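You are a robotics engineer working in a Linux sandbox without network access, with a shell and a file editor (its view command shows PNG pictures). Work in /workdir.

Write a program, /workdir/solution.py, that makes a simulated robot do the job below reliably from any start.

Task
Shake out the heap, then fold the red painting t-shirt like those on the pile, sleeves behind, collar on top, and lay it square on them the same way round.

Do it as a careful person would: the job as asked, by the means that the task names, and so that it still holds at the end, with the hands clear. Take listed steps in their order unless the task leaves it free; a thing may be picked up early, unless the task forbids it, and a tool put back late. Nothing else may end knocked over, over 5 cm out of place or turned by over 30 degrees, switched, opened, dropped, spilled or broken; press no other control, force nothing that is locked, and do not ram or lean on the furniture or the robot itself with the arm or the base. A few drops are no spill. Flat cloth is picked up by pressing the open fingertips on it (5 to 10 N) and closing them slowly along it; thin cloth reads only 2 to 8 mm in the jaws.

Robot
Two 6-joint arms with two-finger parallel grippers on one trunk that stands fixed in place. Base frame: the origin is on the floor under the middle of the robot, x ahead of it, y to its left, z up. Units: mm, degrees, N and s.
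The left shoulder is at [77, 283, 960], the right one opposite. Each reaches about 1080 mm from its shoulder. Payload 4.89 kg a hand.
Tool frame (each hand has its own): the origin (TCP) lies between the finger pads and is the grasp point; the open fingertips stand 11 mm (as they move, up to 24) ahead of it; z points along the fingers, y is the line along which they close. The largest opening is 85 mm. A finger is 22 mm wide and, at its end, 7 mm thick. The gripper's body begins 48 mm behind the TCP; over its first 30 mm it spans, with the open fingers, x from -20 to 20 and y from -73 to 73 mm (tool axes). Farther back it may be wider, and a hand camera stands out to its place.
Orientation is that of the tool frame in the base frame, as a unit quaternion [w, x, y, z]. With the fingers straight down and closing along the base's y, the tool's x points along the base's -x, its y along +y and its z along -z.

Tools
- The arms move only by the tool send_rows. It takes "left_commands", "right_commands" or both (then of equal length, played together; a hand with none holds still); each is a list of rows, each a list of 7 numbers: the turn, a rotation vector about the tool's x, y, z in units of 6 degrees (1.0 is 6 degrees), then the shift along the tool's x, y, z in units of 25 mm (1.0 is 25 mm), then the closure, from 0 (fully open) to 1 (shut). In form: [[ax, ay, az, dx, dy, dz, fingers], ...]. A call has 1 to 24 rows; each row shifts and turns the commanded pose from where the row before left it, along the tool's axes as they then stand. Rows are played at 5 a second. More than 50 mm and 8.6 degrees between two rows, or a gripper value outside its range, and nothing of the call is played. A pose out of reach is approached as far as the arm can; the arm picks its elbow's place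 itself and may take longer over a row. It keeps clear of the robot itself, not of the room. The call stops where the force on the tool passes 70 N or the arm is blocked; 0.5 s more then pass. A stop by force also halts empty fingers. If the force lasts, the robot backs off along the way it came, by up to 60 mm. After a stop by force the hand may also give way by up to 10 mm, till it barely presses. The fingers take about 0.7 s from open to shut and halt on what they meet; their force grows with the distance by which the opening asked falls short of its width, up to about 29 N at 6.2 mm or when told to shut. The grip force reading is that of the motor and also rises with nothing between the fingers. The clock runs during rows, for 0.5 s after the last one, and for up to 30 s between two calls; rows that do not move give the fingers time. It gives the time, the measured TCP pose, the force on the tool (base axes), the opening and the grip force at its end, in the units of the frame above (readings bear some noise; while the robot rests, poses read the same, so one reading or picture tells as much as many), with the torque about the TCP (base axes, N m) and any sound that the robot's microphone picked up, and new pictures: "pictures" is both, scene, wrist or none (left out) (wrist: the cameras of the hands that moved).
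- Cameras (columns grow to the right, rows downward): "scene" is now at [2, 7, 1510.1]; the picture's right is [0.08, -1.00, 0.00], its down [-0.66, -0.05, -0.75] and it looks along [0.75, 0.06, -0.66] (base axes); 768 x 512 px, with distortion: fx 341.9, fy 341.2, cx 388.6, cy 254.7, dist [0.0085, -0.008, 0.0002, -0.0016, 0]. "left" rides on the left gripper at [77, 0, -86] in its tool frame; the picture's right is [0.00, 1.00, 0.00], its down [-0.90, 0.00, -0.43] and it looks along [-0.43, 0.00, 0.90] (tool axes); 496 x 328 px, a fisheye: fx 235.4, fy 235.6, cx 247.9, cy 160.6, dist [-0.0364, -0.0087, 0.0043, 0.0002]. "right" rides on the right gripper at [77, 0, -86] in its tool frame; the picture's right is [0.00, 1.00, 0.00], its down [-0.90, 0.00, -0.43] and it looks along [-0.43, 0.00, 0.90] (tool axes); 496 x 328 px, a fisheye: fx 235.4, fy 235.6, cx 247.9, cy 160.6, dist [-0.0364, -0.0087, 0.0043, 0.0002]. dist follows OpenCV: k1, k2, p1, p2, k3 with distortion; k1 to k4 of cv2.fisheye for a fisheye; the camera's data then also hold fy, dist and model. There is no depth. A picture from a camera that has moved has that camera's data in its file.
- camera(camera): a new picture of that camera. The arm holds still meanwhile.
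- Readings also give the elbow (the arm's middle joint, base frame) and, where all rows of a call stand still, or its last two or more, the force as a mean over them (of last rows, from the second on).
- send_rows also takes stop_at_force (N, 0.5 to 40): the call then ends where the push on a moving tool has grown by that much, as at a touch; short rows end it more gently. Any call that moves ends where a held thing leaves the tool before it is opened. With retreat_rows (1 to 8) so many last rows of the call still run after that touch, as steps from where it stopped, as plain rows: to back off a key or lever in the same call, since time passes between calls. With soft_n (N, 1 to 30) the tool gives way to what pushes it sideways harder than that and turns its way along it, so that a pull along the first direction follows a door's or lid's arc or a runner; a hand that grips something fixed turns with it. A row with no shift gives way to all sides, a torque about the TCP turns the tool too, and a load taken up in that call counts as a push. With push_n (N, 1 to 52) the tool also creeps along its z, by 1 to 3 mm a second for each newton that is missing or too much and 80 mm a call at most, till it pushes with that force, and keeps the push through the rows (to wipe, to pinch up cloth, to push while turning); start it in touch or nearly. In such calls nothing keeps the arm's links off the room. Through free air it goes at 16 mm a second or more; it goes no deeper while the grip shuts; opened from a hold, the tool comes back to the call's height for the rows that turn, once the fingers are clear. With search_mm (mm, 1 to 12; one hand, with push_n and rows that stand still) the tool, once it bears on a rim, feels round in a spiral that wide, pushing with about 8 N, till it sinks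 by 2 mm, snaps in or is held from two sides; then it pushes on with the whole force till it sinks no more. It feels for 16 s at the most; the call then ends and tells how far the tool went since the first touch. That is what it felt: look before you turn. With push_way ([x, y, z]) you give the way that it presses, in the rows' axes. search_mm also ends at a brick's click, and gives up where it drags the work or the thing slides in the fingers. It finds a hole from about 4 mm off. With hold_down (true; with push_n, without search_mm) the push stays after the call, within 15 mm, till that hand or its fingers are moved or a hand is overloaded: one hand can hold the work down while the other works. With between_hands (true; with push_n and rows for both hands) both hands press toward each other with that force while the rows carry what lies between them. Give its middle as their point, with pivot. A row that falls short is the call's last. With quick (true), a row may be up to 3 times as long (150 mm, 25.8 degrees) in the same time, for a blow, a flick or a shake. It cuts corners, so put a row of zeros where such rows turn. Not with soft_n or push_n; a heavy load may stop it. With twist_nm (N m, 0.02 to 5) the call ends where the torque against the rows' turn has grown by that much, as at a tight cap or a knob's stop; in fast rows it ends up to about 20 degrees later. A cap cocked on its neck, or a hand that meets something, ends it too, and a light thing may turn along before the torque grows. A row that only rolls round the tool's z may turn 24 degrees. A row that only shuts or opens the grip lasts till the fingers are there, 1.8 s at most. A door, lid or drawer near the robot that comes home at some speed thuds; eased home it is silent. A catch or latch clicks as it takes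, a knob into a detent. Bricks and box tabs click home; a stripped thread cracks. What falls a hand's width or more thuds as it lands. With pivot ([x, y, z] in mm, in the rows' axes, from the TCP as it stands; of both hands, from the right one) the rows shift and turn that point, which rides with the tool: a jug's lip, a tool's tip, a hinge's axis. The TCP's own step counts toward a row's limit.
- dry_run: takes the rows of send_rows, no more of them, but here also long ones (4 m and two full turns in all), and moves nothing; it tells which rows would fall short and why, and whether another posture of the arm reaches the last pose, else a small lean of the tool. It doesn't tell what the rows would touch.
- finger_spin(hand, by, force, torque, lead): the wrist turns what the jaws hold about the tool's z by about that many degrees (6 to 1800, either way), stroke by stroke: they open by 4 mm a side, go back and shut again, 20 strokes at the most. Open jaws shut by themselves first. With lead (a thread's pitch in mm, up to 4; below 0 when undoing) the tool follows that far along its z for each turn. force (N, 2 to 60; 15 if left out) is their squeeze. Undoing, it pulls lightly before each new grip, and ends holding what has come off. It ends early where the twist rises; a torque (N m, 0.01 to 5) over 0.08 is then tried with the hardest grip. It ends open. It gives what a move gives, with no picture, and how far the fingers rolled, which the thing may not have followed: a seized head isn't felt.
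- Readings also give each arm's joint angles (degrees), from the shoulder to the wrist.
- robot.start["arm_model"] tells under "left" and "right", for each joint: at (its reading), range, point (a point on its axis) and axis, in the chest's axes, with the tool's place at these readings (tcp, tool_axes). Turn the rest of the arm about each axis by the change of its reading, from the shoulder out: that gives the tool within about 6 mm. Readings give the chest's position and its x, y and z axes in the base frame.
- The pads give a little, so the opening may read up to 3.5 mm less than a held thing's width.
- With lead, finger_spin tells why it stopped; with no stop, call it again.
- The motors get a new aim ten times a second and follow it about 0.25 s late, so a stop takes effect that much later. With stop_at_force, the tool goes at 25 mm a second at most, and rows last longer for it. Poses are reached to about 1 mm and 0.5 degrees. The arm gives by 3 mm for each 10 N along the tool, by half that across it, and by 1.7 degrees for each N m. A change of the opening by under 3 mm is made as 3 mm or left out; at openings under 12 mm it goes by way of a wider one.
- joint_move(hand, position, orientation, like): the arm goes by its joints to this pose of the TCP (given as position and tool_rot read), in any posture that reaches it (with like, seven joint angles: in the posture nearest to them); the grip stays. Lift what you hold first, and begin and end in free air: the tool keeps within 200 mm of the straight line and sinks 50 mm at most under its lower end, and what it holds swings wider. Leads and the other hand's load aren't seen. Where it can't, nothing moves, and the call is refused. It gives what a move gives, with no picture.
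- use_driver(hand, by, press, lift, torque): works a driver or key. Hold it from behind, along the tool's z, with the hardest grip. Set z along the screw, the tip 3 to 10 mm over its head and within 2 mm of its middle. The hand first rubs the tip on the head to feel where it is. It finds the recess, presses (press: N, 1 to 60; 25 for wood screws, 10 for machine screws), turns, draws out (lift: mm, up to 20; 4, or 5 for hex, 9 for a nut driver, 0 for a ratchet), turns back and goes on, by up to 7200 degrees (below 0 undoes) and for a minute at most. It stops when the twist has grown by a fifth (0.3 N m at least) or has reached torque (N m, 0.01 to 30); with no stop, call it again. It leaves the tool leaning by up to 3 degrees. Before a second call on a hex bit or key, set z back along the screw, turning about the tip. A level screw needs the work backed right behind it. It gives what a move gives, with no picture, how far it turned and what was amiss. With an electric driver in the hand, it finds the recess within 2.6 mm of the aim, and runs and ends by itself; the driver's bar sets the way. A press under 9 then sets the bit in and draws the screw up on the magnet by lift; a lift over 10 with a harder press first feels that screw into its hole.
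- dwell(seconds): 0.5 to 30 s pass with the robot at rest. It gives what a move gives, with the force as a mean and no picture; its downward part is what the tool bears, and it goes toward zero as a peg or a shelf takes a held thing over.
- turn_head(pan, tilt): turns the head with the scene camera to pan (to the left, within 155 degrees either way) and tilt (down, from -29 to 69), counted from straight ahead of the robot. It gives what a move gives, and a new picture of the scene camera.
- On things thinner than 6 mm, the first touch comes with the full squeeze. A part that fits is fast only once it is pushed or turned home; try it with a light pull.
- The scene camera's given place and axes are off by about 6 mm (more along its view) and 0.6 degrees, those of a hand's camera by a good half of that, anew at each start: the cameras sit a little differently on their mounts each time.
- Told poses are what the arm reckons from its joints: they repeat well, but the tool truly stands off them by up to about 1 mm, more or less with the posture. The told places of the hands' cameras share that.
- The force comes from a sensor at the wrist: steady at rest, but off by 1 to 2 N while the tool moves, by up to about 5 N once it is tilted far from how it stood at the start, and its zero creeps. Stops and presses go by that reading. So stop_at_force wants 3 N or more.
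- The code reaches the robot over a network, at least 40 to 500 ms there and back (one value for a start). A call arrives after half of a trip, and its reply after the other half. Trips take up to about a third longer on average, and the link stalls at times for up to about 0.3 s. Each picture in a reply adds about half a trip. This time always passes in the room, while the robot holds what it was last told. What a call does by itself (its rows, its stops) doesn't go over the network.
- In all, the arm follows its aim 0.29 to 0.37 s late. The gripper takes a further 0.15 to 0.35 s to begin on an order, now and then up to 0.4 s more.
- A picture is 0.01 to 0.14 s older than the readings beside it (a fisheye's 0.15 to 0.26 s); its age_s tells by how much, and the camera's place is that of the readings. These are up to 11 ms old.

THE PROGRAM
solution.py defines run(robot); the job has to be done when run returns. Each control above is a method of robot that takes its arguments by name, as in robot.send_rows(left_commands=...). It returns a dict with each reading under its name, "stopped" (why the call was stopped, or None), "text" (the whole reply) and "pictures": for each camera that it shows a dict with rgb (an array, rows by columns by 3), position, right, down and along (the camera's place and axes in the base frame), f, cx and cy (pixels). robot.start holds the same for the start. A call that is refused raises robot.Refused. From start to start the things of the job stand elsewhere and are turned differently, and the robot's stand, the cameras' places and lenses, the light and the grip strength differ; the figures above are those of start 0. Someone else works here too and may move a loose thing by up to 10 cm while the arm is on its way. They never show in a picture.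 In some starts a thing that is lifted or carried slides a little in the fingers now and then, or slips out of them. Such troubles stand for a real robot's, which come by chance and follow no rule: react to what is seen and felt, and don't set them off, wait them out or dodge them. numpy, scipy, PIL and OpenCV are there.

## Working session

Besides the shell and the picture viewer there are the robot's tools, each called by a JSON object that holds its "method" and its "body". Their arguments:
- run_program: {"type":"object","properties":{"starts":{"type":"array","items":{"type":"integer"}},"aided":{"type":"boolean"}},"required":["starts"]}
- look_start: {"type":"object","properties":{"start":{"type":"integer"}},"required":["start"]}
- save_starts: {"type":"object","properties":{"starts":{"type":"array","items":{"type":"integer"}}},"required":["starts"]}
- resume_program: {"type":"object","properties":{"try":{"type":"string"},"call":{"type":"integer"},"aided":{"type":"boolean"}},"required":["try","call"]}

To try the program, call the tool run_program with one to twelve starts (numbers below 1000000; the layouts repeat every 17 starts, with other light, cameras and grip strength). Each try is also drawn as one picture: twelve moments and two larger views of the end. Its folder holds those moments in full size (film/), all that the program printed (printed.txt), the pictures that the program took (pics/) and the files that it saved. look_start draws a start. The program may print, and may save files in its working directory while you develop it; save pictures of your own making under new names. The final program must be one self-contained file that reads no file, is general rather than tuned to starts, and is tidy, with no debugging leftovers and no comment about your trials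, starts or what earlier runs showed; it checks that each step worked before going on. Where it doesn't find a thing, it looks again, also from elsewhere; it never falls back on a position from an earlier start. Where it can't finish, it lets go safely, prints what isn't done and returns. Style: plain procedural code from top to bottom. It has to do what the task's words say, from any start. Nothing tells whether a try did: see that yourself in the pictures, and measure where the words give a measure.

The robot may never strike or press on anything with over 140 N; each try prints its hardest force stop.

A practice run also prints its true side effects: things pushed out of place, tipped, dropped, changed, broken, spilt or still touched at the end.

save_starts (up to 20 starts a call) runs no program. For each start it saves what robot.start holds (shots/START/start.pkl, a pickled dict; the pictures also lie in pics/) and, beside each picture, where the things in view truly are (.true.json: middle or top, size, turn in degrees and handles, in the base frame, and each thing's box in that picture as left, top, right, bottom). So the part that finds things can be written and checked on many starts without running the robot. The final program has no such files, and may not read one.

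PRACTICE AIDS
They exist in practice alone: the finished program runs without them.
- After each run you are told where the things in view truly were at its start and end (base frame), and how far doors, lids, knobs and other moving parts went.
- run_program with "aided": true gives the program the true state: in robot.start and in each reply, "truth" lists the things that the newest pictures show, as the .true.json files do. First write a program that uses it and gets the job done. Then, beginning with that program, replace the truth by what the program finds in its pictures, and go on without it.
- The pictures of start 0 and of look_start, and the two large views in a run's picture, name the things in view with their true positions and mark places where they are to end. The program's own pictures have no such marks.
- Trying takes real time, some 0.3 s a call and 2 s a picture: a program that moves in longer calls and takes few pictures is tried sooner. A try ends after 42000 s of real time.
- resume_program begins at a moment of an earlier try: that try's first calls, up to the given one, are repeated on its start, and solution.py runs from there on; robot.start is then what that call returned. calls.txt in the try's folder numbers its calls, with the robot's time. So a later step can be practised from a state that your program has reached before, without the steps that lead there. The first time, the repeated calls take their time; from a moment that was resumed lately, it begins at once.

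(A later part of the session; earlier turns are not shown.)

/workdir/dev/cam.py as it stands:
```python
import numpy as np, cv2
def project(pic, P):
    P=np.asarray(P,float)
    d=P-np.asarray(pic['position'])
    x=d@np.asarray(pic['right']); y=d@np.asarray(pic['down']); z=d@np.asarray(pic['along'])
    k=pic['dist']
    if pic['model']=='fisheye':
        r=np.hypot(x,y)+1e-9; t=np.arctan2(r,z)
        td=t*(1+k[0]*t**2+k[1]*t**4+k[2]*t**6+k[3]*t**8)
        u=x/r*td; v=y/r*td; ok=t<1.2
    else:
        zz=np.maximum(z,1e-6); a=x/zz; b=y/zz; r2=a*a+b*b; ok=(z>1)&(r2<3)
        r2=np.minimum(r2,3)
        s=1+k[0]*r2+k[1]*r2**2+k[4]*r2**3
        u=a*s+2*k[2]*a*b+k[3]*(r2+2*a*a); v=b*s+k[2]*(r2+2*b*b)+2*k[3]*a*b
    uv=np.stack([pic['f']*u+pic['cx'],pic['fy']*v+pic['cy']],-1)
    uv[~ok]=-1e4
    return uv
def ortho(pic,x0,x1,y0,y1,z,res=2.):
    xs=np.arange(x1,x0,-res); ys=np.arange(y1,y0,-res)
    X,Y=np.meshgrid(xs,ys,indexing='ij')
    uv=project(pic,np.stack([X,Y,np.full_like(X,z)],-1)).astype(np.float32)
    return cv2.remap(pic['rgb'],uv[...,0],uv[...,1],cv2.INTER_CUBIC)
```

```bash
cd /workdir/runs; ls -d 014*; for d in 014*; do echo $d; cut -c1-170 $d/log.txt | tail -60; done | head -120
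```

```text
014_start85
014_start86
014_start87
014_start88
014_start89
014_start90
014_start91
014_start92
014_start93
014_start94
014_start95
014_start96
014_start85
{'fold': 13.0, 'longer': 30.0, 'arch': 140.0, 'draw_short': 5.0, 'draw_stroke': 30.0, 'draw_path': [(235, 100), (225, 215), (190, 215), (130, 165), (60, 92), (12, 25)], '
#1 start came0 real 2 sim 0.0 l:[569, 239, 1082] g85.0 f0.0 F[0, 0, 0] r:[503, -248, 1105] g85.0 f0.2 F[0, 0, 0]  taken
   T [[729, 46, 741], [778, 96, 741], [894, 68, 741], [814, 36, 741]] neck [805, 52, 816] open 0.17 top 105.0
#2 start send2 real 7 sim 1.3 l:[109, 322, 270] g85.0 f0.1 F[0, 0, 0] r:[43, -165, 270] g85.0 f0.0 F[0, 0, 0]  
#3 start send6 real 18 sim 3.2 l:[220, 594, 300] g85.0 f0.0 F[1, 0, 0] r:[50, -336, 270] g85.0 f0.2 F[0, 0, 0]  
   T [[299, 130, 1], [348, 180, 1], [464, 152, 1], [384, 120, 1]] neck [375, 136, 76] open 0.17 top 105.0
pile [225. 716.   0.] 6.430733511319062 [218. 198.] [0.045, 0.023, 0.013, 0.018] 0.95
#4 start send5 real 26 sim 5.1 l:[285, 480, 50] g0.0 f20.7 F[0, 0, 0] r:[51, -335, 270] g85.0 f0.0 F[0, -1, 0]  
#5 start send11 real 34 sim 7.1 l:[285, 481, 23] g0.0 f20.7 F[0, 0, 1] r:[51, -336, 270] g85.0 f0.0 F[0, 0, 0] STOP stopped in row 7 (left hand): the force on the tool ch
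table felt 737.4 [285. 481.   0.]
#6 start send6 real 43 sim 9.0 l:[226, 716, 91] g0.0 f21.0 F[1, 0, 0] r:[51, -336, 273] g85.0 f0.0 F[-1, 0, 0]  
#7 start send12 real 52 sim 11.0 l:[226, 716, 67] g0.0 f21.0 F[0, 0, 0] r:[51, -336, 273] g85.0 f0.1 F[-1, 0, 0] STOP stopped in row 7 (left hand): the force on the tool 
pile felt 45.0
#8 start send5 real 62 sim 12.6 l:[224, 658, 301] g85.0 f0.2 F[1, 0, -1] r:[50, -337, 270] g85.0 f0.1 F[0, 0, 0]  
   T [[299, 130, 4], [348, 180, 4], [464, 152, 4], [384, 120, 4]] neck [375, 136, 79] open 0.17 top 105.0
pile [225. 717.   0.] 6.210174491740872 [221. 200.] [0.045, 0.023, 0.013, 0.017] 0.95
#9 heap send7 real 73 sim 15.0 l:[358, 102, 245] g85.0 f0.0 F[0, 0, 0] r:[50, -335, 269] g85.0 f0.0 F[-1, 0, 0]  
   T [[299, 130, 4], [348, 180, 4], [464, 152, 4], [384, 120, 4]] neck [375, 136, 79] open 0.17 top 105.0
pose left [448. 166.] aside, lean (0.0, 0)
#10 heap send5 real 78 sim 16.8 l:[448, 166, 136] g55.3 f0.0 F[0, 0, 1] r:[50, -336, 269] g85.0 f0.0 F[0, 0, 0]  
#11 heap send3 real 118 sim 18.1 l:[447, 166, 26] g55.6 f0.9 F[0, 1, 3] r:[50, -336, 269] g85.0 f0.0 F[0, -1, 0]  
#12 heap send1P real 304 sim 20.3 l:[449, 166, 30] g13.3 f1.7 F[0, 1, 9] r:[50, -336, 269] g85.0 f0.0 F[0, -1, 1]  
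#13 heap send3 real 756 sim 26.4 l:[449, 166, 30] g7.3 f12.9 F[1, 0, 5] r:[50, -336, 269] g85.0 f0.0 F[0, 0, 0]  
X B [(2.2, 186, 13.3, 1.7, 9), (6.1, 453, 7.3, 12.9, 5)]
#14 heap send2 real 831 sim 28.0 l:[448, 166, 60] g61.6 f0.1 F[0, 0, 0] r:[51, -335, 269] g85.0 f0.1 F[0, 0, 0]  
pose left [444. 166.] aside, lean (0.0, 0)
#15 heap send2 real 866 sim 29.1 l:[444, 165, 25] g61.6 f0.0 F[0, 0, 0] r:[50, -335, 269] g85.0 f0.1 F[0, 0, 0]  
#16 heap send1P real 945 sim 30.8 l:[444, 166, 28] g14.7 f1.6 F[0, 2, 8] r:[50, -335, 269] g85.0 f0.1 F[0, 0, 0]  
#17 heap send5 real 1036 sim 32.4 l:[444, 166, 46] g7.3 f16.3 F[1, 0, 0] r:[51, -336, 269] g85.0 f0.1 F[0, 0, 0]  
X C [(1.7, 79, 14.7, 1.6, 8), (1.6, 91, 7.3, 16.3, 0)]
#18 heap send2 real 1100 sim 34.0 l:[444, 166, 79] g61.2 f0.2 F[0, 0, 0] r:[51, -335, 269] g85.0 f0.1 F[0, 0, 1]  
pose left [440. 166.] aside, lean (0.0, 0)
#19 heap send2 real 1130 sim 35.1 l:[439, 166, 25] g61.6 f0.1 F[0, 0, 0] r:[51, -335, 269] g85.0 f0.1 F[-1, 0, 0]  
#20 heap send1P real 1249 sim 38.2 l:[441, 166, 28] g7.3 f23.9 F[0, 2, 7] r:[50, -336, 269] g85.0 f0.0 F[0, 0, 0]  
X D [(3.1, 119, 7.3, 23.9, 7)]
#21 heap send2 real 1315 sim 39.8 l:[440, 166, 57] g61.6 f0.1 F[1, 0, 0] r:[51, -335, 269] g85.0 f0.0 F[0, 0, 0]  
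pose left [436. 166.] aside, lean (0.0, 0)
#22 heap send2 real 1345 sim 40.9 l:[436, 166, 25] g61.6 f0.0 F[0, 0, 0] r:[50, -336, 269] g85.0 f0.1 F[-1, 0, 0]  
#23 heap send6P real 1665 sim 48.7 l:[436, 166, 27] g8.4 f6.8 F[-1, 0, 7] r:[50, -336, 269] g85.0 f0.1 F[0, 0, 0]  
X A [(7.8, 319, 8.4, 6.8, 7)]
014_start86
{'fold': 13.0, 'longer': 30.0, 'arch': 110.0, 'draw_short': 5.0, 'draw_stroke': 42.0, 'draw_path': [(240, 90), (230, 180), (195, 182), (130, 148), (60, 86), (12, 24)], 'd
#1 start came0 real 2 sim 0.0 l:[513, 225, 1028] g85.2 f0.1 F[0, 0, 0] r:[550, -110, 1105] g85.2 f0.0 F[0, 0, 0]  taken
   T [[541, 87, 741], [599, 124, 741], [707, 72, 741], [622, 58, 741]] neck [616, 76, 816] open 0.17 top 105.0
#2 start send2 real 7 sim 1.4 l:[179, 257, 270] g85.2 f0.0 F[0, 0, 1] r:[216, -78, 270] g85.2 f0.0 F[0, 0, 1]  
#3 start send6 real 18 sim 3.3 l:[220, 593, 300] g85.2 f0.0 F[0, 0, 1] r:[175, -387, 270] g85.2 f0.1 F[0, 0, 0]  
   T [[237, 119, 1], [295, 156, 1], [403, 104, 1], [318, 90, 1]] neck [312, 108, 76] open 0.17 top 105.0
pile [203. 740.   0.] 9.214172092413833 [232. 199.] [0.044, 0.027, 0.014, 0.016] 0.93
#4 start send5 real 27 sim 5.2 l:[263, 506, 49] g0.0 f27.2 F[0, 0, 1] r:[175, -387, 270] g85.2 f0.0 F[0, 0, 0]  
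#5 start send11 real 37 sim 7.4 l:[264, 506, 23] g0.0 f26.8 F[0, -1, 1] r:[175, -387, 270] g85.2 f0.1 F[0, 0, 0] STOP stopped in row 8 (left hand): the force on the tool 
table felt 737.2 [263. 505.   0.]
#6 start send6 real 45 sim 9.3 l:[203, 740, 90] g0.0 f26.5 F[0, 0, 1] r:[175, -388, 273] g85.2 f0.0 F[0, 0, 0]  
#7 start send12 real 54 sim 11.3 l:[203, 740, 68] g0.0 f26.9 F[0, 0, 0] r:[175, -387, 273] g85.2 f0.0 F[0, 0, 0] STOP stopped in row 7 (left hand): the force on the tool 
pile felt 45.7
#8 start send5 real 66 sim 13.2 l:[201, 683, 299] g85.2 f0.1 F[0, 0, 1] r:[175, -388, 270] g85.2 f0.1 F[-1, 0, 0]  
   T [[237, 119, 4], [295, 156, 4], [403, 104, 4], [318, 90, 4]] neck [312, 108, 79] open 0.17 top 105.0
pile [203. 743.   0.] 11.882833319121403 [233. 211.] [0.045, 0.021, 0.014, 0.017] 0.95
#9 heap send7 real 78 sim 16.4 l:[338, 93, 245] g85.2 f0.1 F[0, 0, 1] r:[176, -388, 270] g85.2 f0.1 F[0, 0, 0]  
   T [[237, 119, 4], [295, 156, 4], [403, 104, 4], [318, 90, 4]] neck [312, 108, 79] open 0.17 top 105.0
pose left [392. 127.] aside, lean (0.0, 0)
#10 heap send4 real 86 sim 18.9 l:[391, 127, 134] g55.2 f0.2 F[0, 0, 0] r:[176, -388, 270] g85.2 f0.0 F[-1, 0, 0]  
#11 heap send3 real 130 sim 20.3 l:[392, 127, 25] g55.2 f0.6 F[0, 0, 3] r:[176, -388, 270] g85.2 f0.1 F[-1, 0, 0]  
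#12 heap send1P real 368 sim 23.2 l:[392, 126, 29] g12.8 f2.5 F[0, -2, 8] r:[176, -388, 270] g85.2 f0.0 F[-1, 0, 0]  
#13 heap send5 real 510 sim 24.9 l:[391, 127, 49] g7.6 f14.0 F[0, 0, 0] r:[176, -388, 270] g85.2 f0.1 F[0, 0, 0]  
X C [(2.9, 238, 12.8, 2.5, 8), (1.7, 142, 7.6, 14.0, 0)]
#14 heap send2 real 605 sim 26.6 l:[392, 127, 82] g61.6 f0.1 F[0, 0, 0] r:[176, -388, 270] g85.2 f0.2 F[0, 0, 0]  
pose left [388. 128.] aside, lean (0.0, 0)
#15 heap send2 real 651 sim 27.7 l:[388, 128, 25] g61.6 f0.0 F[0, 0, 1] r:[176, -388, 270] g85.2 f0.0 F[0, 0, 0]  
#16 heap send1P real 997 sim 33.4 l:[388, 128, 28] g7.6 f18.1 F[0, -2, 8] r:[176, -388, 270] g85.2 f0.1 F[0, 0, 0]  
X D [(5.7, 346, 7.6, 18.1, 8)]
#17 heap send2 real 1080 sim 35.5 l:[388, 129, 58] g60.8 f0.0 F[0, -1, 0] r:[176, -388, 270] g85.2 f0.1 F[0, 0, 0]  
pose left [384. 129.] aside, lean (0.0, 0)
#18 heap send2 real 1110 sim 36.6 l:[384, 129, 25] g60.8 f0.0 F[0, 0, 1] r:[176, -388, 270] g85.2 f0.1 F[-1, 0, 0]  
#19 heap send6P real 1457 sim 44.9 l:[385, 129, 26] g8.0 f12.2 F[-1, 1, 7] r:[176, -388, 270] g85.2 f0.2 F[-1, 0, 0]  
X A [(8.3, 347, 8.0, 12.2, 7)]
#20 heap send2 real 1497 sim 46.0 l:[384, 129, 56] g61.6 f0.1 F[0, 0, 0] r:[176, -388, 270] g85.2 f0.0 F[-1, 0, 0]  
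pose left [380. 130.] aside, lean (0.0, 0)
#21 heap send2 real 1526 sim 47.1 l:[380, 130, 25] g61.6 f0.1 F[0, 0, 2] r:[176, -388, 270] g85.2 f0.1 F[0, 0, 0]  
#22 heap send1P real 1580 sim 49.0 l:[380, 130, 26] g14.4 f0.7 F[-2, 1, 8] r:[176, -388, 270] g85.2 f0.1 F[0, 0, 0]  
#23 heap send3 real 1663 sim 50.9 l:[380, 130, 26] g7.6 f22.0 F[-1, 1, 5] r:[176, -388, 270] g85.2 f0.1 F[0, 0, 0]  
X B [(1.9, 54, 14.4, 0.7, 8), (1.9, 82, 7.6, 22.0, 5)]
014_start87
{'fold': 13.0, 'longer': 30.0, 'arch': 110.0, 'draw_short': 5.0, 'draw_stroke': 42.0, 'draw_path': [(235, 100), (225, 215), (190, 215), (130, 165), (60, 92), (12, 25)], '
#1 start came0 real 3 sim 0.0 l:[538, 157, 1060] g85.2 f0.1 F[0, 0, 0] r:[540, -448, 1015] g85.2 f0.1 F[0, 0, 0]  taken
   T [[568, -75, 741], [637, -67, 741], [709, -163, 741], [627, -137, 741]] neck [630, -118, 816] open 0.17 top 105.0
#2 start send1 real 9 sim 1.4 l:[85, 277, 270] g85.2 f0.1 F[0, 0, 0] r:[514, -150, 270] g85.2 f0.0 F[0, 0, 0]  
#3 start send8 real 23 sim 4.0 l:[220, 593, 300] g85.2 f0.0 F[1, -1, 1] r:[604, -469, 270] g85.2 f0.0 F[0, 1, 0]  
   T [[300, 134, 1], [343, 189, 1], [462, 172, 1], [385, 132, 1]] neck [374, 148, 76] open 0.17 top 105.0
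pile [185. 718.   0.] 5.23513359786574 [227. 205.] [0.041, 0.022, 0.015, 0.017] 0.95
#4 start send5 real 32 sim 6.1 l:[246, 482, 50] g0.0 f17.4 F[0, 0, 1] r:[604, -469, 270] g85.2 f0.0 F[0, 0, 0]  
#5 start send12 real 45 sim 8.5 l:[246, 484, 23] g0.0 f17.6 F[1, 0, 2] r:[604, -469, 270] g85.2 f0.1 F[0, 0, 0] STOP stopped in row 8 (left hand): the force on the tool c
table felt 737.3 [245. 483.   0.]
#6 start send6 real 53 sim 10.6 l:[185, 718, 90] g0.0 f17.6 F[1, 0, 0] r:[604, -469, 273] g85.2 f0.0 F[0, 0, 0]  
#7 start send11 real 64 sim 12.8 l:[185, 719, 67] g0.0 f17.9 F[0, -1, 0] r:[604, -469, 273] g85.2 f0.0 F[1, 0, 0] STOP stopped in row 7 (left hand): the force on the tool
pile felt 44.9
#8 start send5 real 77 sim 14.8 l:[185, 661, 300] g85.2 f0.0 F[1, -1, 1] r:[604, -468, 271] g85.2 f0.0 F[0, 0, 0]  
   T [[300, 134, 4], [343, 189, 4], [462, 172, 4], [385, 132, 4]] neck [374, 148, 79] open 0.17 top 105.0
pile [185. 718.   0.] 5.1630835581597125 [227. 206.] [0.044, 0.022, 0.015, 0.016] 0.95
#9 heap send7 real 88 sim 17.4 l:[403, 110, 244] g85.2 f0.0 F[0, 0, 1] r:[605, -469, 270] g85.2 f0.0 F[0, 0, 0]  
   T [[300, 134, 4], [343, 189, 4], [462, 172, 4], [385, 132, 4]] neck [374, 148, 79] open 0.17 top 105.0
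pose left [447. 188.] aside, lean (0.0, 0)
#10 heap send5 real 95 sim 19.7 l:[448, 190, 135] g55.2 f0.0 F[0, 0, 0] r:[605, -469, 270] g85.2 f0.0 F[1, 0, 0]  
#11 heap send3 real 136 sim 21.1 l:[447, 188, 26] g55.2 f0.6 F[1, 0, 3] r:[605, -469, 270] g85.2 f0.1 F[0, 0, 0]  
#12 heap send1P real 354 sim 23.6 l:[447, 188, 30] g8.0 f21.7 F[0, -1, 8] r:[605, -469, 270] g85.2 f0.0 F[0, 0, 0]  
X D [(2.5, 218, 8.0, 21.7, 8)]
#13 heap send2 real 498 sim 25.5 l:[447, 188, 59] g61.5 f0.0 F[1, 0, 0] r:[605, -469, 270] g85.2 f0.1 F[0, 0, 0]  
pose left [443. 188.] aside, lean (0.0, 0)
#14 heap send2 real 551 sim 26.8 l:[443, 189, 25] g61.5 f0.0 F[0, 0, 1] r:[605, -469, 270] g85.2 f0.1 F[0, 0, 0]  
#15 heap send6P real 739 sim 30.0 l:[444, 189, 28] g8.0 f19.2 F[0, 1, 8] r:[605, -469, 270] g85.2 f0.1 F[0, 0, 0]  
X A [(3.2, 188, 8.0, 19.2, 8)]
#16 heap send2 real 836 sim 32.0 l:[443, 188, 55] g61.5 f0.2 F[0, 0, 0] r:[605, -469, 270] g85.2 f0.0 F[0, 0, 0]  
pose left [439. 188.] aside, lean (0.0, 0)
#17 heap send2 real 880 sim 33.2 l:[439, 187, 25] g61.5 f0.1 F[1, 0, 1] r:[605, -469, 269] g85.2 f0.0 F[0, 0, 0]  
#18 heap send1P real 981 sim 35.5 l:[440, 189, 27] g14.5 f1.1 F[1, 1, 8] r:[605, -469, 270] g85.2 f0.2 F[0, 0, 0]  
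#19 heap send3 real 1087 sim 37.5 l:[440, 188, 27] g8.0 f21.0 F[1, 0, 4] r:[605, -469, 270] g85.2 f0.0 F[0, 0, 0]  
X B [(2.3, 101, 14.5, 1.1, 8), (2.0, 106, 8.0, 21.0, 4)]
#20 heap send2 real 1156 sim 39.5 l:[440, 188, 58] g61.5 f0.0 F[1, 0, 1] r:[605, -469, 270] g85.2 f0.1 F[0, 0, 0]  
pose left [435. 187.] aside, lean (0.0, 0)
#21 heap send2 real 1192 sim 40.8 l:[436, 187, 24] g61.5 f0.0 F[0, 0, 0] r:[605, -469, 269] g85.2 f0.1 F[0, 0, 0]  
```

```bash
cd /workdir/dev; cat slow.py; python3 slow.py 013 | head -50; grep -h "^X C" ../runs/014*/log.txt
```

```text
import sys,glob,re
rows=[]
for run in sys.argv[1:]:
    for f in glob.glob(f'/workdir/runs/{run}_start*/log.txt'):
        pr,ps=0,0
        for l in open(f):
            m=re.match(r'#(\d+) (\S+) (\S+) real (\d+) sim ([\d.]+)',l)
            if m:
                r,s=int(m[4]),float(m[5]); rows.append((r-pr,round(s-ps,1),f.split('/')[3],m[1],m[2],m[3])); pr,ps=r,s
rows.sort(reverse=True)
for r in rows[:22]: print(r, round(r[0]/max(r[1],.1)))
(835, 11.3, '013_start93', '23', 'clear', 'send5') 74
(755, 10.6, '013_start91', '23', 'clear', 'send5') 71
(552, 7.1, '013_start93', '45', 'rope', 'send4') 78
(549, 7.3, '013_start87', '25', 'rope', 'send4') 75
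(497, 7.5, '013_start97', '22', 'rope', 'send4') 66
(478, 7.3, '013_start86', '14', 'heap', 'send4') 65
(470, 7.7, '013_start87', '14', 'heap', 'send4') 61
(450, 7.3, '013_start101', '13', 'heap', 'send4') 62
(435, 7.5, '013_start97', '29', 'diag', 'send4') 58
(433, 6.8, '013_start90', '14', 'heap', 'send4') 64
(414, 7.5, '013_start90', '30', 'diag', 'send4') 55
(399, 7.5, '013_start89', '70', 'half', 'send4') 53
(398, 7.4, '013_start89', '29', 'diag', 'send4') 54
(386, 7.3, '013_start91', '48', 'rope', 'send4') 53
(357, 7.5, '013_start97', '72', 'half', 'send4') 48
(342, 7.2, '013_start90', '99', 'heap', 'send4') 48
(339, 7.2, '013_start94', '73', 'diag', 'send4') 47
(329, 7.3, '013_start87', '33', 'diag', 'send4') 45
(322, 7.1, '013_start96', '70', 'half', 'send4') 45
(318, 7.1, '013_start96', '46', 'sleeveR', 'send4') 45
(309, 7.7, '013_start93', '66', 'heap', 'send4') 40
(303, 7.5, '013_start93', '28', 'heap', 'send4') 40
X C [(1.7, 79, 14.7, 1.6, 8), (1.6, 91, 7.3, 16.3, 0)]
X C [(2.9, 238, 12.8, 2.5, 8), (1.7, 142, 7.6, 14.0, 0)]
X C [(2.0, 56, 14.8, 2.0, 8), (1.9, 87, 7.5, 21.1, 0)]
X C [(3.4, 79, 13.9, 2.9, 8), (2.1, 82, 7.6, 13.6, 0)]
X C [(2.0, 158, 14.5, 1.8, 9), (1.8, 152, 6.7, 10.3, 0)]
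X C [(1.9, 68, 14.5, 1.5, 8), (1.7, 68, 7.3, 20.8, -1)]
X C [(1.8, 79, 13.4, 2.1, 6), (1.7, 94, 7.7, 17.8, -1)]
X C [(2.3, 83, 12.5, 1.6, 8), (1.9, 97, 8.0, 10.9, 0)]
X C [(3.2, 235, 12.9, 2.0, 7), (2.0, 149, 7.3, 13.8, -1)]
X C [(2.2, 70, 12.8, 1.3, 7), (2.0, 74, 7.2, 26.3, -1)]
X C [(2.5, 100, 12.7, 1.9, 8), (2.0, 83, 7.9, 19.0, -1)]
```

```bash
cd /workdir/runs; grep "^#" 013_start97/log.txt | cut -c1-135
```

```text
#1 start came0 real 2 sim 0.0 l:[686, 283, 1009] g85.2 f0.0 F[0, 0, 0] r:[535, -169, 1053] g85.2 f0.1 F[0, 0, 0]  taken
#2 start send1 real 5 sim 1.5 l:[405, 370, 270] g85.2 f0.1 F[0, 0, 0] r:[256, -84, 270] g85.2 f0.0 F[0, -1, 0]  
#3 start send6 real 13 sim 3.7 l:[219, 593, 300] g85.2 f0.1 F[0, 0, 0] r:[235, -339, 270] g85.2 f0.0 F[1, 0, 0]  
#4 start send6 real 19 sim 6.2 l:[228, 412, 51] g0.0 f17.4 F[0, 0, 0] r:[235, -339, 270] g85.2 f0.0 F[1, 0, -1]  
#5 start send12 real 27 sim 8.7 l:[229, 412, 24] g0.0 f17.8 F[0, 0, 0] r:[234, -339, 270] g85.2 f0.1 F[0, -1, 0] STOP stopped in row 8 
#6 start send6 real 34 sim 10.8 l:[168, 647, 91] g0.0 f17.4 F[0, 0, 0] r:[234, -339, 272] g85.2 f0.1 F[-1, 0, 0]  
#7 start send12 real 42 sim 13.0 l:[168, 647, 67] g0.0 f17.6 F[0, 0, 0] r:[234, -339, 271] g85.2 f0.1 F[0, -1, -1] STOP stopped in row 
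#8 start send5 real 54 sim 15.0 l:[168, 590, 300] g85.2 f0.1 F[0, 0, -1] r:[234, -338, 270] g85.2 f0.0 F[0, 0, 0]  
#9 heap send6 real 62 sim 17.5 l:[329, 92, 246] g85.2 f0.2 F[0, 0, 0] r:[233, -340, 270] g85.2 f0.1 F[0, 0, 0]  
#10 heap send4 real 72 sim 19.5 l:[393, 114, 135] g60.4 f0.0 F[0, 0, 0] r:[234, -338, 270] g85.2 f0.1 F[1, -1, 0]  
#11 heap send3 real 110 sim 21.4 l:[394, 118, 24] g60.4 f0.6 F[0, 0, 2] r:[234, -339, 270] g85.2 f0.1 F[0, -1, 0]  
#12 heap send1 real 183 sim 22.5 l:[394, 117, 23] g60.9 f1.6 F[0, 0, 6] r:[234, -338, 270] g85.2 f0.1 F[0, -1, 0]  
#13 heap send4 real 413 sim 25.2 l:[394, 116, 29] g8.0 f18.8 F[-2, -1, 9] r:[234, -339, 270] g85.2 f0.0 F[0, -1, 0]  
#14 heap send8 real 561 sim 27.8 l:[238, 260, 582] g7.7 f18.7 F[0, 0, -1] r:[234, -338, 270] g85.2 f0.1 F[0, -1, 0]  
#15 heap send11 real 715 sim 31.3 l:[425, 505, 587] g7.7 f18.6 F[0, 0, -1] r:[234, -338, 270] g85.2 f0.0 F[0, -1, 0]  
#16 rope send14 real 910 sim 35.3 l:[48, 38, 37] g7.7 f18.4 F[0, 0, 1] r:[234, -339, 270] g85.2 f0.1 F[0, 0, 0]  
#17 rope send13 real 1014 sim 40.4 l:[235, 409, 310] g85.2 f0.0 F[0, 0, 0] r:[235, 134, 309] g85.2 f0.0 F[1, -1, 0]  
#18 rope send8 real 1024 sim 43.2 l:[311, 394, 135] g50.3 f0.0 F[-1, 0, 0] r:[39, 34, 136] g50.3 f0.1 F[0, 0, 0]  
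#19 rope send3 real 1053 sim 45.1 l:[307, 399, 26] g50.3 f0.1 F[0, 0, 1] r:[39, 33, 27] g50.3 f0.6 F[1, 0, 4]  
#20 rope send1 real 1103 sim 46.2 l:[307, 399, 25] g50.3 f0.1 F[-1, 0, 3] r:[38, 33, 27] g50.3 f0.5 F[1, 0, 4]  
#21 rope send1 real 1148 sim 47.4 l:[307, 399, 25] g50.8 f0.5 F[-1, 0, 5] r:[38, 33, 27] g50.3 f0.1 F[1, 0, 4]  
#22 rope send4 real 1645 sim 54.9 l:[308, 398, 29] g5.6 f4.2 F[1, 0, 7] r:[39, 33, 30] g6.8 f18.9 F[0, 0, 5]  
#23 diag send9 real 1824 sim 57.8 l:[396, 459, 422] g5.3 f3.3 F[0, 0, -1] r:[397, 75, 421] g6.5 f18.4 F[-2, 0, 1]  
#24 diag send13 real 1999 sim 61.4 l:[110, 457, 34] g5.3 f3.3 F[0, 0, 1] r:[112, 74, 34] g6.5 f17.4 F[1, 0, 4]  
#25 diag send12 real 2131 sim 66.2 l:[311, 402, 308] g84.8 f0.0 F[-1, 0, 0] r:[311, 127, 306] g85.2 f0.1 F[-1, 0, -1]  
#26 diag send7 real 2140 sim 69.8 l:[424, 332, 136] g50.0 f0.1 F[0, 0, 0] r:[131, 55, 135] g50.3 f0.0 F[0, -1, 0]  
#27 diag send3 real 2169 sim 71.6 l:[420, 334, 26] g50.0 f0.3 F[0, 0, 1] r:[134, 69, 30] g52.0 f3.8 F[-2, -1, 13]  
#28 diag send1 real 2219 sim 72.8 l:[419, 334, 25] g50.0 f0.6 F[0, 0, 4] r:[134, 69, 30] g51.7 f2.6 F[-2, -1, 10]  
#29 diag send4 real 2654 sim 80.3 l:[420, 334, 29] g5.3 f4.3 F[0, 0, 7] r:[134, 69, 33] g6.0 f11.5 F[-3, 0, 10]  
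#30 sleeves send8 real 2802 sim 83.3 l:[396, 455, 422] g4.8 f4.0 F[1, 1, -1] r:[394, 76, 423] g4.8 f21.8 F[-2, 0, 0]  
#31 sleeves send13 real 2963 sim 86.9 l:[109, 456, 35] g4.8 f3.3 F[0, 0, 1] r:[110, 76, 36] g4.4 f21.8 F[2, -1, 4]  
#32 sleeves send12 real 3052 sim 91.4 l:[312, 404, 308] g85.2 f0.1 F[0, 1, 0] r:[311, 127, 306] g84.8 f0.1 F[0, -1, -1]  
#33 sleeves send4 real 3058 sim 93.5 l:[457, 409, 135] g45.2 f0.1 F[0, 0, 0] r:[456, 97, 135] g44.9 f0.1 F[0, 0, 0]  
#34 sleeves send3 real 3073 sim 95.3 l:[457, 409, 26] g45.6 f0.8 F[0, 0, 2] r:[457, 102, 26] g45.2 f0.1 F[1, -1, 1]  
#35 sleeves send1 real 3103 sim 96.5 l:[457, 409, 26] g45.6 f1.3 F[-1, 0, 4] r:[457, 102, 26] g45.2 f0.3 F[1, -1, 3]  
#36 sleeves send1 real 3135 sim 97.7 l:[457, 409, 26] g45.6 f1.0 F[0, 0, 5] r:[457, 102, 26] g45.6 f1.2 F[1, -1, 6]  
#37 sleeves send4 real 3384 sim 104.8 l:[457, 408, 29] g3.6 f21.4 F[0, 0, 6] r:[457, 103, 28] g6.5 f8.2 F[-2, -1, 8]  
#38 flat send3 real 3469 sim 107.1 l:[413, 403, 172] g3.6 f22.2 F[0, 0, 0] r:[396, 100, 172] g3.6 f21.9 F[0, -1, -1]  
#39 flat send14 real 3593 sim 110.8 l:[102, 434, 530] g3.2 f22.4 F[0, 0, -1] r:[58, 130, 528] g3.6 f21.9 F[1, 0, -1]  
#40 flat send12 real 3707 sim 114.3 l:[617, 360, 33] g3.2 f21.5 F[0, 0, 0] r:[572, 55, 33] g3.6 f21.8 F[0, -1, 1]  
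#41 flat send7 real 3762 sim 118.0 l:[389, 377, 311] g85.2 f0.0 F[0, 0, 0] r:[389, 100, 309] g85.2 f0.1 F[1, 0, -1]  
#42 sleeveR send6 real 3770 sim 120.5 l:[228, 56, 136] g45.2 f0.0 F[0, 0, 0] r:[233, -339, 270] g85.2 f0.1 F[0, 0, 0]  
#43 sleeveR send4 real 3789 sim 122.5 l:[231, 73, 27] g45.6 f0.5 F[-1, 0, 4] r:[234, -339, 270] g85.2 f0.0 F[0, 0, 0]  
#44 sleeveR send4 real 3910 sim 125.8 l:[231, 73, 30] g5.3 f21.5 F[1, 2, 7] r:[234, -339, 270] g85.2 f0.1 F[0, 0, 0]  
#45 sleeveR send9 real 4033 sim 128.6 l:[234, 214, 50] g4.8 f22.3 F[1, 1, 2] r:[234, -339, 270] g85.2 f0.0 F[0, 0, 0]  
#46 sleeveR send11 real 4104 sim 132.3 l:[385, 371, 310] g85.2 f0.1 F[0, 0, 0] r:[387, 94, 307] g85.2 f0.2 F[0, -1, 0]  
#47 hemR send6 real 4112 sim 134.9 l:[540, 46, 136] g45.2 f0.1 F[0, 0, 0] r:[234, -338, 268] g85.2 f0.0 F[0, 0, -1]  
#48 hemR send3 real 4128 sim 136.7 l:[543, 51, 27] g45.2 f0.2 F[1, 0, 2] r:[234, -339, 269] g85.2 f0.1 F[0, 0, -1]  
#49 hemR send1 real 4167 sim 137.9 l:[543, 51, 26] g45.2 f0.8 F[0, 0, 4] r:[234, -339, 269] g85.2 f0.1 F[0, 0, -1]  
#50 hemR send1 real 4204 sim 139.0 l:[543, 51, 26] g45.2 f0.7 F[0, 0, 6] r:[234, -339, 269] g85.2 f0.2 F[0, -1, -1]  
#51 hemR send4 real 4418 sim 146.2 l:[543, 52, 28] g6.0 f3.7 F[0, 2, 7] r:[234, -339, 269] g85.2 f0.2 F[0, -1, -1]  
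#52 hemR send9 real 4503 sim 148.9 l:[594, 156, 48] g3.6 f21.5 F[0, 1, 2] r:[234, -339, 269] g85.2 f0.0 F[0, -1, 0]  
#53 hemR send11 real 4597 sim 152.8 l:[387, 370, 309] g85.2 f0.2 F[0, 0, 0] r:[386, 95, 307] g85.2 f0.0 F[0, 0, 0]  
#54 sleeveL send6 real 4605 sim 155.4 l:[259, 429, 135] g45.2 f0.1 F[0, 0, 0] r:[235, -340, 270] g85.2 f0.1 F[0, 0, 0]  
#55 sleeveL send3 real 4628 sim 157.2 l:[259, 433, 27] g45.2 f0.6 F[0, 1, 2] r:[235, -340, 270] g85.2 f0.1 F[0, -1, 0]  
#56 sleeveL send1 real 4676 sim 158.3 l:[259, 433, 26] g45.6 f1.0 F[-1, 1, 6] r:[235, -340, 270] g85.2 f0.1 F[0, 0, 0]  
#57 sleeveL send4 real 4803 sim 161.5 l:[260, 432, 29] g4.1 f21.7 F[-1, 0, 9] r:[235, -340, 270] g85.2 f0.0 F[0, 0, 0]  
#58 sleeveL send9 real 4900 sim 164.3 l:[231, 307, 50] g4.1 f21.9 F[0, 0, -1] r:[235, -340, 270] g85.2 f0.2 F[0, -1, -1]  
#59 sleeveL send11 real 4976 sim 168.0 l:[387, 370, 309] g85.2 f0.0 F[0, 0, 0] r:[388, 95, 309] g85.2 f0.0 F[0, -1, 0]  
#60 hemL send6 real 4984 sim 170.4 l:[588, 361, 135] g45.2 f0.0 F[0, 0, 0] r:[233, -339, 271] g85.2 f0.0 F[0, 0, -1]  
#61 hemL send3 real 4998 sim 172.2 l:[587, 366, 27] g45.6 f0.4 F[0, 0, 1] r:[233, -340, 271] g85.2 f0.1 F[0, -1, 0]  
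#62 hemL send1 real 5034 sim 173.4 l:[587, 366, 26] g45.6 f1.3 F[-1, 0, 4] r:[233, -339, 271] g85.2 f0.1 F[0, -1, -1]  
#63 hemL send1 real 5071 sim 174.6 l:[587, 367, 26] g45.6 f0.8 F[-2, 0, 6] r:[233, -339, 271] g85.2 f0.0 F[0, -1, -1]  
#64 hemL send4 real 5284 sim 181.7 l:[587, 365, 28] g2.7 f5.9 F[1, -1, 8] r:[233, -340, 271] g85.2 f0.0 F[0, 0, -1]  
#65 hemL send9 real 5375 sim 184.7 l:[608, 254, 49] g2.7 f5.8 F[0, 0, -1] r:[233, -340, 271] g85.2 f0.0 F[1, 0, 0]  
#66 hemL send11 real 5444 sim 189.5 l:[386, 371, 308] g85.2 f0.0 F[0, 0, 0] r:[387, 94, 310] g85.2 f0.0 F[-1, 0, 0]  
#67 half send4 real 5451 sim 191.6 l:[197, 373, 140] g52.4 f0.1 F[0, 0, 0] r:[159, 174, 138] g52.0 f0.1 F[0, -1, 1]  
#68 half send3 real 5470 sim 193.6 l:[195, 357, 30] g52.4 f0.0 F[0, 0, 1] r:[168, 194, 30] g52.0 f0.0 F[0, -1, 1]  
#69 half send1 real 5524 sim 195.7 l:[195, 357, 28] g52.4 f0.1 F[0, 1, 3] r:[168, 195, 28] g52.4 f0.7 F[0, -2, 2]  
#70 half send1 real 5556 sim 196.8 l:[195, 357, 27] g52.4 f0.6 F[-1, 0, 5] r:[168, 195, 27] g52.4 f0.6 F[0, -2, 4]  
#71 half send1 real 5587 sim 198.0 l:[195, 357, 27] g52.4 f0.0 F[-1, 1, 5] r:[168, 195, 27] g52.9 f0.5 F[0, -2, 6]  
#72 half send4 real 5944 sim 205.5 l:[197, 357, 31] g5.3 f13.3 F[2, 0, 9] r:[169, 195, 31] g8.3 f11.5 F[1, 0, 9]  
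#73 half send9 real 6073 sim 208.2 l:[630, 299, 56] g4.4 f21.8 F[0, -1, 0] r:[617, 124, 53] g7.7 f9.6 F[-1, 0, 1]  
#74 half send12 real 6164 sim 212.5 l:[523, 166, 280] g84.8 f0.0 F[0, 0, 0] r:[230, -337, 266] g85.2 f0.0 F[0, -1, 0]  
#75 fetch send7 real 6172 sim 215.3 l:[168, 589, 297] g84.8 f0.1 F[0, 0, 0] r:[234, -339, 270] g85.2 f0.0 F[0, -1, -1]  
#76 fetch send8 real 6179 sim 218.2 l:[170, 796, 15] g84.8 f0.1 F[0, 0, 1] r:[234, -339, 270] g85.2 f0.0 F[0, -1, 0]  
#77 fetch send14 real 6197 sim 222.0 l:[264, 360, 17] g85.2 f0.0 F[0, 1, 0] r:[234, -339, 270] g85.2 f0.1 F[0, -1, 0]  
#78 fetch send8 real 6207 sim 224.5 l:[256, 185, 319] g85.2 f0.1 F[0, 0, -1] r:[234, -339, 269] g85.2 f0.0 F[0, -1, -1]  
#79 draw send6 real 6216 sim 227.2 l:[463, 333, 141] g55.3 f0.1 F[0, 0, 1] r:[441, 125, 140] g55.3 f0.0 F[0, -1, 0]  
#80 draw send3 real 6242 sim 229.1 l:[465, 314, 34] g55.3 f0.3 F[0, 1, 2] r:[447, 140, 34] g55.3 f0.5 F[1, -1, 1]  
#81 draw send1 real 6293 sim 230.2 l:[464, 313, 32] g55.3 f0.7 F[1, 0, 2] r:[447, 140, 32] g55.6 f0.3 F[0, -2, 2]  
#82 draw send1 real 6345 sim 231.3 l:[464, 313, 31] g55.3 f0.4 F[0, 1, 3] r:[447, 139, 31] g55.6 f0.6 F[0, -1, 3]  
#83 draw send1 real 6393 sim 232.5 l:[465, 314, 30] g55.3 f0.5 F[0, 1, 5] r:[447, 139, 30] g55.6 f0.8 F[0, -1, 5]  
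#84 draw send4 real 6653 sim 236.3 l:[466, 313, 35] g10.0 f20.0 F[2, -1, 8] r:[447, 140, 34] g11.2 f21.4 F[1, -1, 6]  
#85 draw send7 real 6784 sim 238.8 l:[358, 324, 301] g9.2 f18.3 F[0, 0, 0] r:[338, 147, 301] g10.9 f19.9 F[1, 0, 0]  
#86 draw send8 real 6914 sim 241.5 l:[175, 347, 88] g9.2 f17.8 F[0, -2, 2] r:[140, 163, 87] g10.9 f20.4 F[1, 2, 2]  
#87 laid send11 real 7032 sim 246.0 l:[248, 186, 330] g84.8 f0.1 F[0, 0, -1] r:[234, -338, 272] g85.2 f0.0 F[0, 0, -1]  
#88 fin came0 real 7035 sim 246.0 l:[248, 186, 330] g84.8 f0.1 F[0, 0, -1] r:[234, -338, 272] g85.2 f0.0 F[0, 0, -1]  taken
#89 return send13 real 7047 sim 251.4 l:[227, 95, 15] g84.8 f0.1 F[0, 0, 0] r:[234, -338, 272] g85.2 f0.1 F[0, 0, -1]  
#90 return send14 real 7159 sim 255.2 l:[200, 527, 15] g85.2 f0.3 F[0, -1, 0] r:[234, -338, 273] g85.2 f0.1 F[0, 0, -1]  
#91 return send14 real 7199 sim 259.0 l:[202, 586, 320] g85.2 f0.0 F[0, 0, 0] r:[234, -339, 270] g85.2 f0.1 F[0, 0, 0]  
#92 return send4 real 7205 sim 261.1 l:[250, 605, 272] g84.8 f0.0 F[0, 0, 0] r:[234, -339, 270] g85.2 f0.0 F[1, 0, 0]  
#93 return send14 real 7214 sim 264.8 l:[354, 646, 15] g84.8 f0.0 F[0, 0, 0] r:[234, -339, 270] g85.2 f0.0 F[0, 0, 0]  
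#94 return send4 real 7260 sim 266.8 l:[297, 641, 16] g84.8 f0.1 F[1, 0, 0] r:[234, -339, 270] g85.2 f0.1 F[0, 0, 0]  
#95 return send4 real 7323 sim 268.6 l:[332, 639, 165] g85.2 f0.1 F[0, 0, 0] r:[234, -339, 270] g85.2 f0.2 F[0, -1, 0]  
#96 return send14 real 7334 sim 272.3 l:[168, 584, 321] g85.2 f0.2 F[0, 0, 0] r:[234, -339, 270] g85.2 f0.0 F[0, 0, 0]  
#97 fin came0 real 7337 sim 272.3 l:[168, 584, 321] g85.2 f0.2 F[0, 0, 0] r:[234, -339, 270] g85.2 f0.0 F[0, 0, 0]  taken
```

```bash
cd /workdir/dev; cat ov.py; cat tips.py; ls ../runs/013_start89/*.pkl | xargs -n1 basename | tr '\n' ' '
```

```text
# usage: ov.py run cols width level spec starts...   spec: comma list of tag.i[:cam] or call numbers ; ortho top views in table frame
import sys,glob,pickle,cv2,numpy as np,re,mont
from cam import project
def files(run,s): return sorted(glob.glob(f'/workdir/runs/{run}_start{s}/k*.pkl'))
def top(r,level,cam=None,box=(-60,600,-20,600),res=1.5,centre=None):
    a,o,w=r['frame']; c,s_=np.cos(np.radians(a)),np.sin(np.radians(a))
    xs=np.arange(box[1],box[0],-res); ys=np.arange(box[3],box[2],-res); X,Y=np.meshgrid(xs,ys,indexing='ij')
    P=np.stack([o[0]+c*X-s_*Y,o[1]+s_*X+c*Y,np.full_like(X,738.+level)],-1)
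    best=None
    for h,pic in r['pictures'].items():
        if (cam and h!=cam) or (not cam and h=='scene'): continue
        uv=project(pic,P).astype(np.float32); im=cv2.remap(pic['rgb'],uv[...,0],uv[...,1],cv2.INTER_CUBIC)
        d=np.linalg.norm(P-pic['position'],axis=-1)+1e4*((uv[...,1]>215)&(h!='scene')|(uv[...,1]<0)|(uv[...,0]<0))
        if best is None: best,bd=im,d
        else: m=d<bd; best[m]=im[m]; bd=np.minimum(bd,d)
    return best
def pick(run,s,sp):
    fs=files(run,s)
    if sp.isdigit(): f=[x for x in fs if int(x.split('/k')[-1][:3])==int(sp)]; return f[0] if f else None
    t,i=(sp.split('.')+['0'])[:2]; f=[x for x in fs if x.endswith(f'_{t}.pkl')]
    try: return f[int(i)]
    except IndexError: return None
def label(im,t):
    cv2.putText(im,t,(4,14),0,0.5,(0,0,0),3); cv2.putText(im,t,(4,14),0,0.5,(0,255,255),1); return im
if __name__=='__main__':
    a=sys.argv[1:]; box=(-60,620,-40,600)
    if a[0].startswith('b='): box=[int(v) for v in a.pop(0)[2:].split(',')]
    run,cols,w,level,spec=a[:5]; starts=a[5:] or [re.search(r'start(\d+)',f).group(1) for f in sorted(glob.glob(f'/workdir/runs/{run}_start*'))]
    ims=[]
    for s in starts:
        for sp in spec.split(','):
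            t=sp.split(':'); f=pick(run,s,t[0])
            im=top(pickle.load(open(f,'rb')),float(level),t[1] if len(t)>1 else None,box) if f else None
            if im is None: im=np.zeros((box[1]-box[0],box[3]-box[2],3),np.uint8)
            im=cv2.resize(im[:,:,::-1],(int(w),int(int(w)*im.shape[0]/im.shape[1])),interpolation=cv2.INTER_AREA)
            ims.append(label(im,f'{s} {sp}'))
    mont.mont(ims,int(cols),int(w))
import sys,glob,re,pickle,numpy as np,ov
run=sys.argv[1]
for d in sorted(glob.glob(f'/workdir/runs/{run}_start*')):
    s=d.split('start')[-1]; 
    try: L=open(d+'/log.txt').read()
    except: continue
    m=re.search(r'shape strip \[(.*?)\] (\S+)',L)
    if not m: continue
    o=np.array(m.group(1).split(),float); a=np.radians(float(m.group(2))); A=np.array([np.cos(a),np.sin(a)]); B=np.array([-A[1],A[0]])
    out=[]
    for tag in ('flat','hemL','half','laid'):
        x=re.findall(r'#\d+ %s .*\n   T (\[\[.*\]\]) neck (\[.*?\])'%tag,L)
        if not x: continue
        K=np.array(eval(x[-1][0]),float); n=np.array(eval(x[-1][1]),float)
        out.append(tag+' '+' '.join('(%d,%d,%d)'%((k[:2]-n[:2])@A,(k[:2]-n[:2])@B,k[2]) for k in K[2:]))
    print(s,' | '.join(out))
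k001_start.pkl k003_start.pkl k008_start.pkl k009_heap.pkl k010_heap.pkl k017_rope.pkl k018_rope.pkl k024_diag.pkl k025_diag.pkl k032_sleeves.pkl k033_sleeves.pkl k039_flat.pkl k041_flat.pkl k042_sleeveR.pkl k046_sleeveR.pkl k047_hemR.pkl k053_hemR.pkl k054_sleeveL.pkl k058_sleeveL.pkl k059_hemL.pkl k064_hemL.pkl k065_half.pkl k072_half.pkl k073_fetch.pkl k076_fetch.pkl k077_draw.pkl k083_draw.pkl k085_laid.pkl k086_fin.pkl k089_return.pkl k090_fin.pkl 
```

```bash
cd /workdir/dev; python3 ov.py b=60,660,-40,520 013 5 380 6 flat.-1,sleeveR.-1,hemR.-1,sleeveL.-1,hemL.-1 89 97 96; python3 tips.py 013; python3 tips.py 012
```

```text
87 flat (89,-153,4) (86,164,5) | hemL (93,-63,29) (82,55,20) | half (-113,-63,12) (-76,69,18) | laid (-107,-63,59) (-76,45,57)
89 flat (79,-161,10) (113,157,3) | hemL (72,-95,19) (109,64,20) | half (-62,-96,21) (-107,52,22) | laid (-56,-133,65) (-102,41,58)
90 flat (100,-159,3) (87,148,4) | hemL (95,-56,21) (79,79,14) | half (-85,-33,11) (-87,97,15) | laid (-85,-14,52) (-75,60,44)
96 flat (71,-151,18) (95,165,3) | hemL (64,-33,7) (92,67,19) | half (-50,-38,18) (-136,83,11) | laid (-58,-20,59) (-110,95,47)
97 flat (98,-163,5) (93,162,3) | hemL (97,-51,13) (105,61,21) | half (-103,-52,11) (-139,57,18) | laid (-103,-29,50) (-139,58,52)
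69 flat (105,-169,3) (108,163,3) | hemL (101,-40,19) (105,97,18) | half (-132,-71,13) (-88,104,12) | laid (-123,-73,53) (-65,90,53)
75 flat (112,-208,3) (119,167,3) | hemL (123,-28,9) (107,79,28) | half (-78,-26,7) (-96,112,3) | laid (-64,-17,50) (-65,115,43)
77 flat (110,-170,6) (118,163,3) | hemL (106,-62,16) (103,72,19) | half (-75,-39,18) (-125,80,14) | laid (-84,-47,61) (-103,75,52)
78 flat (123,-227,3) (115,169,3) | hemL (107,-65,23) (108,40,18) | half (-90,-99,7) (-77,30,14) | laid (-76,-87,51) (-59,25,52)
84 flat (97,-175,3) (93,169,3) | hemL (74,-33,22) (98,73,12) | half (-132,-135,6) (-96,93,3) | laid (-134,-123,20) (-78,91,44)
```

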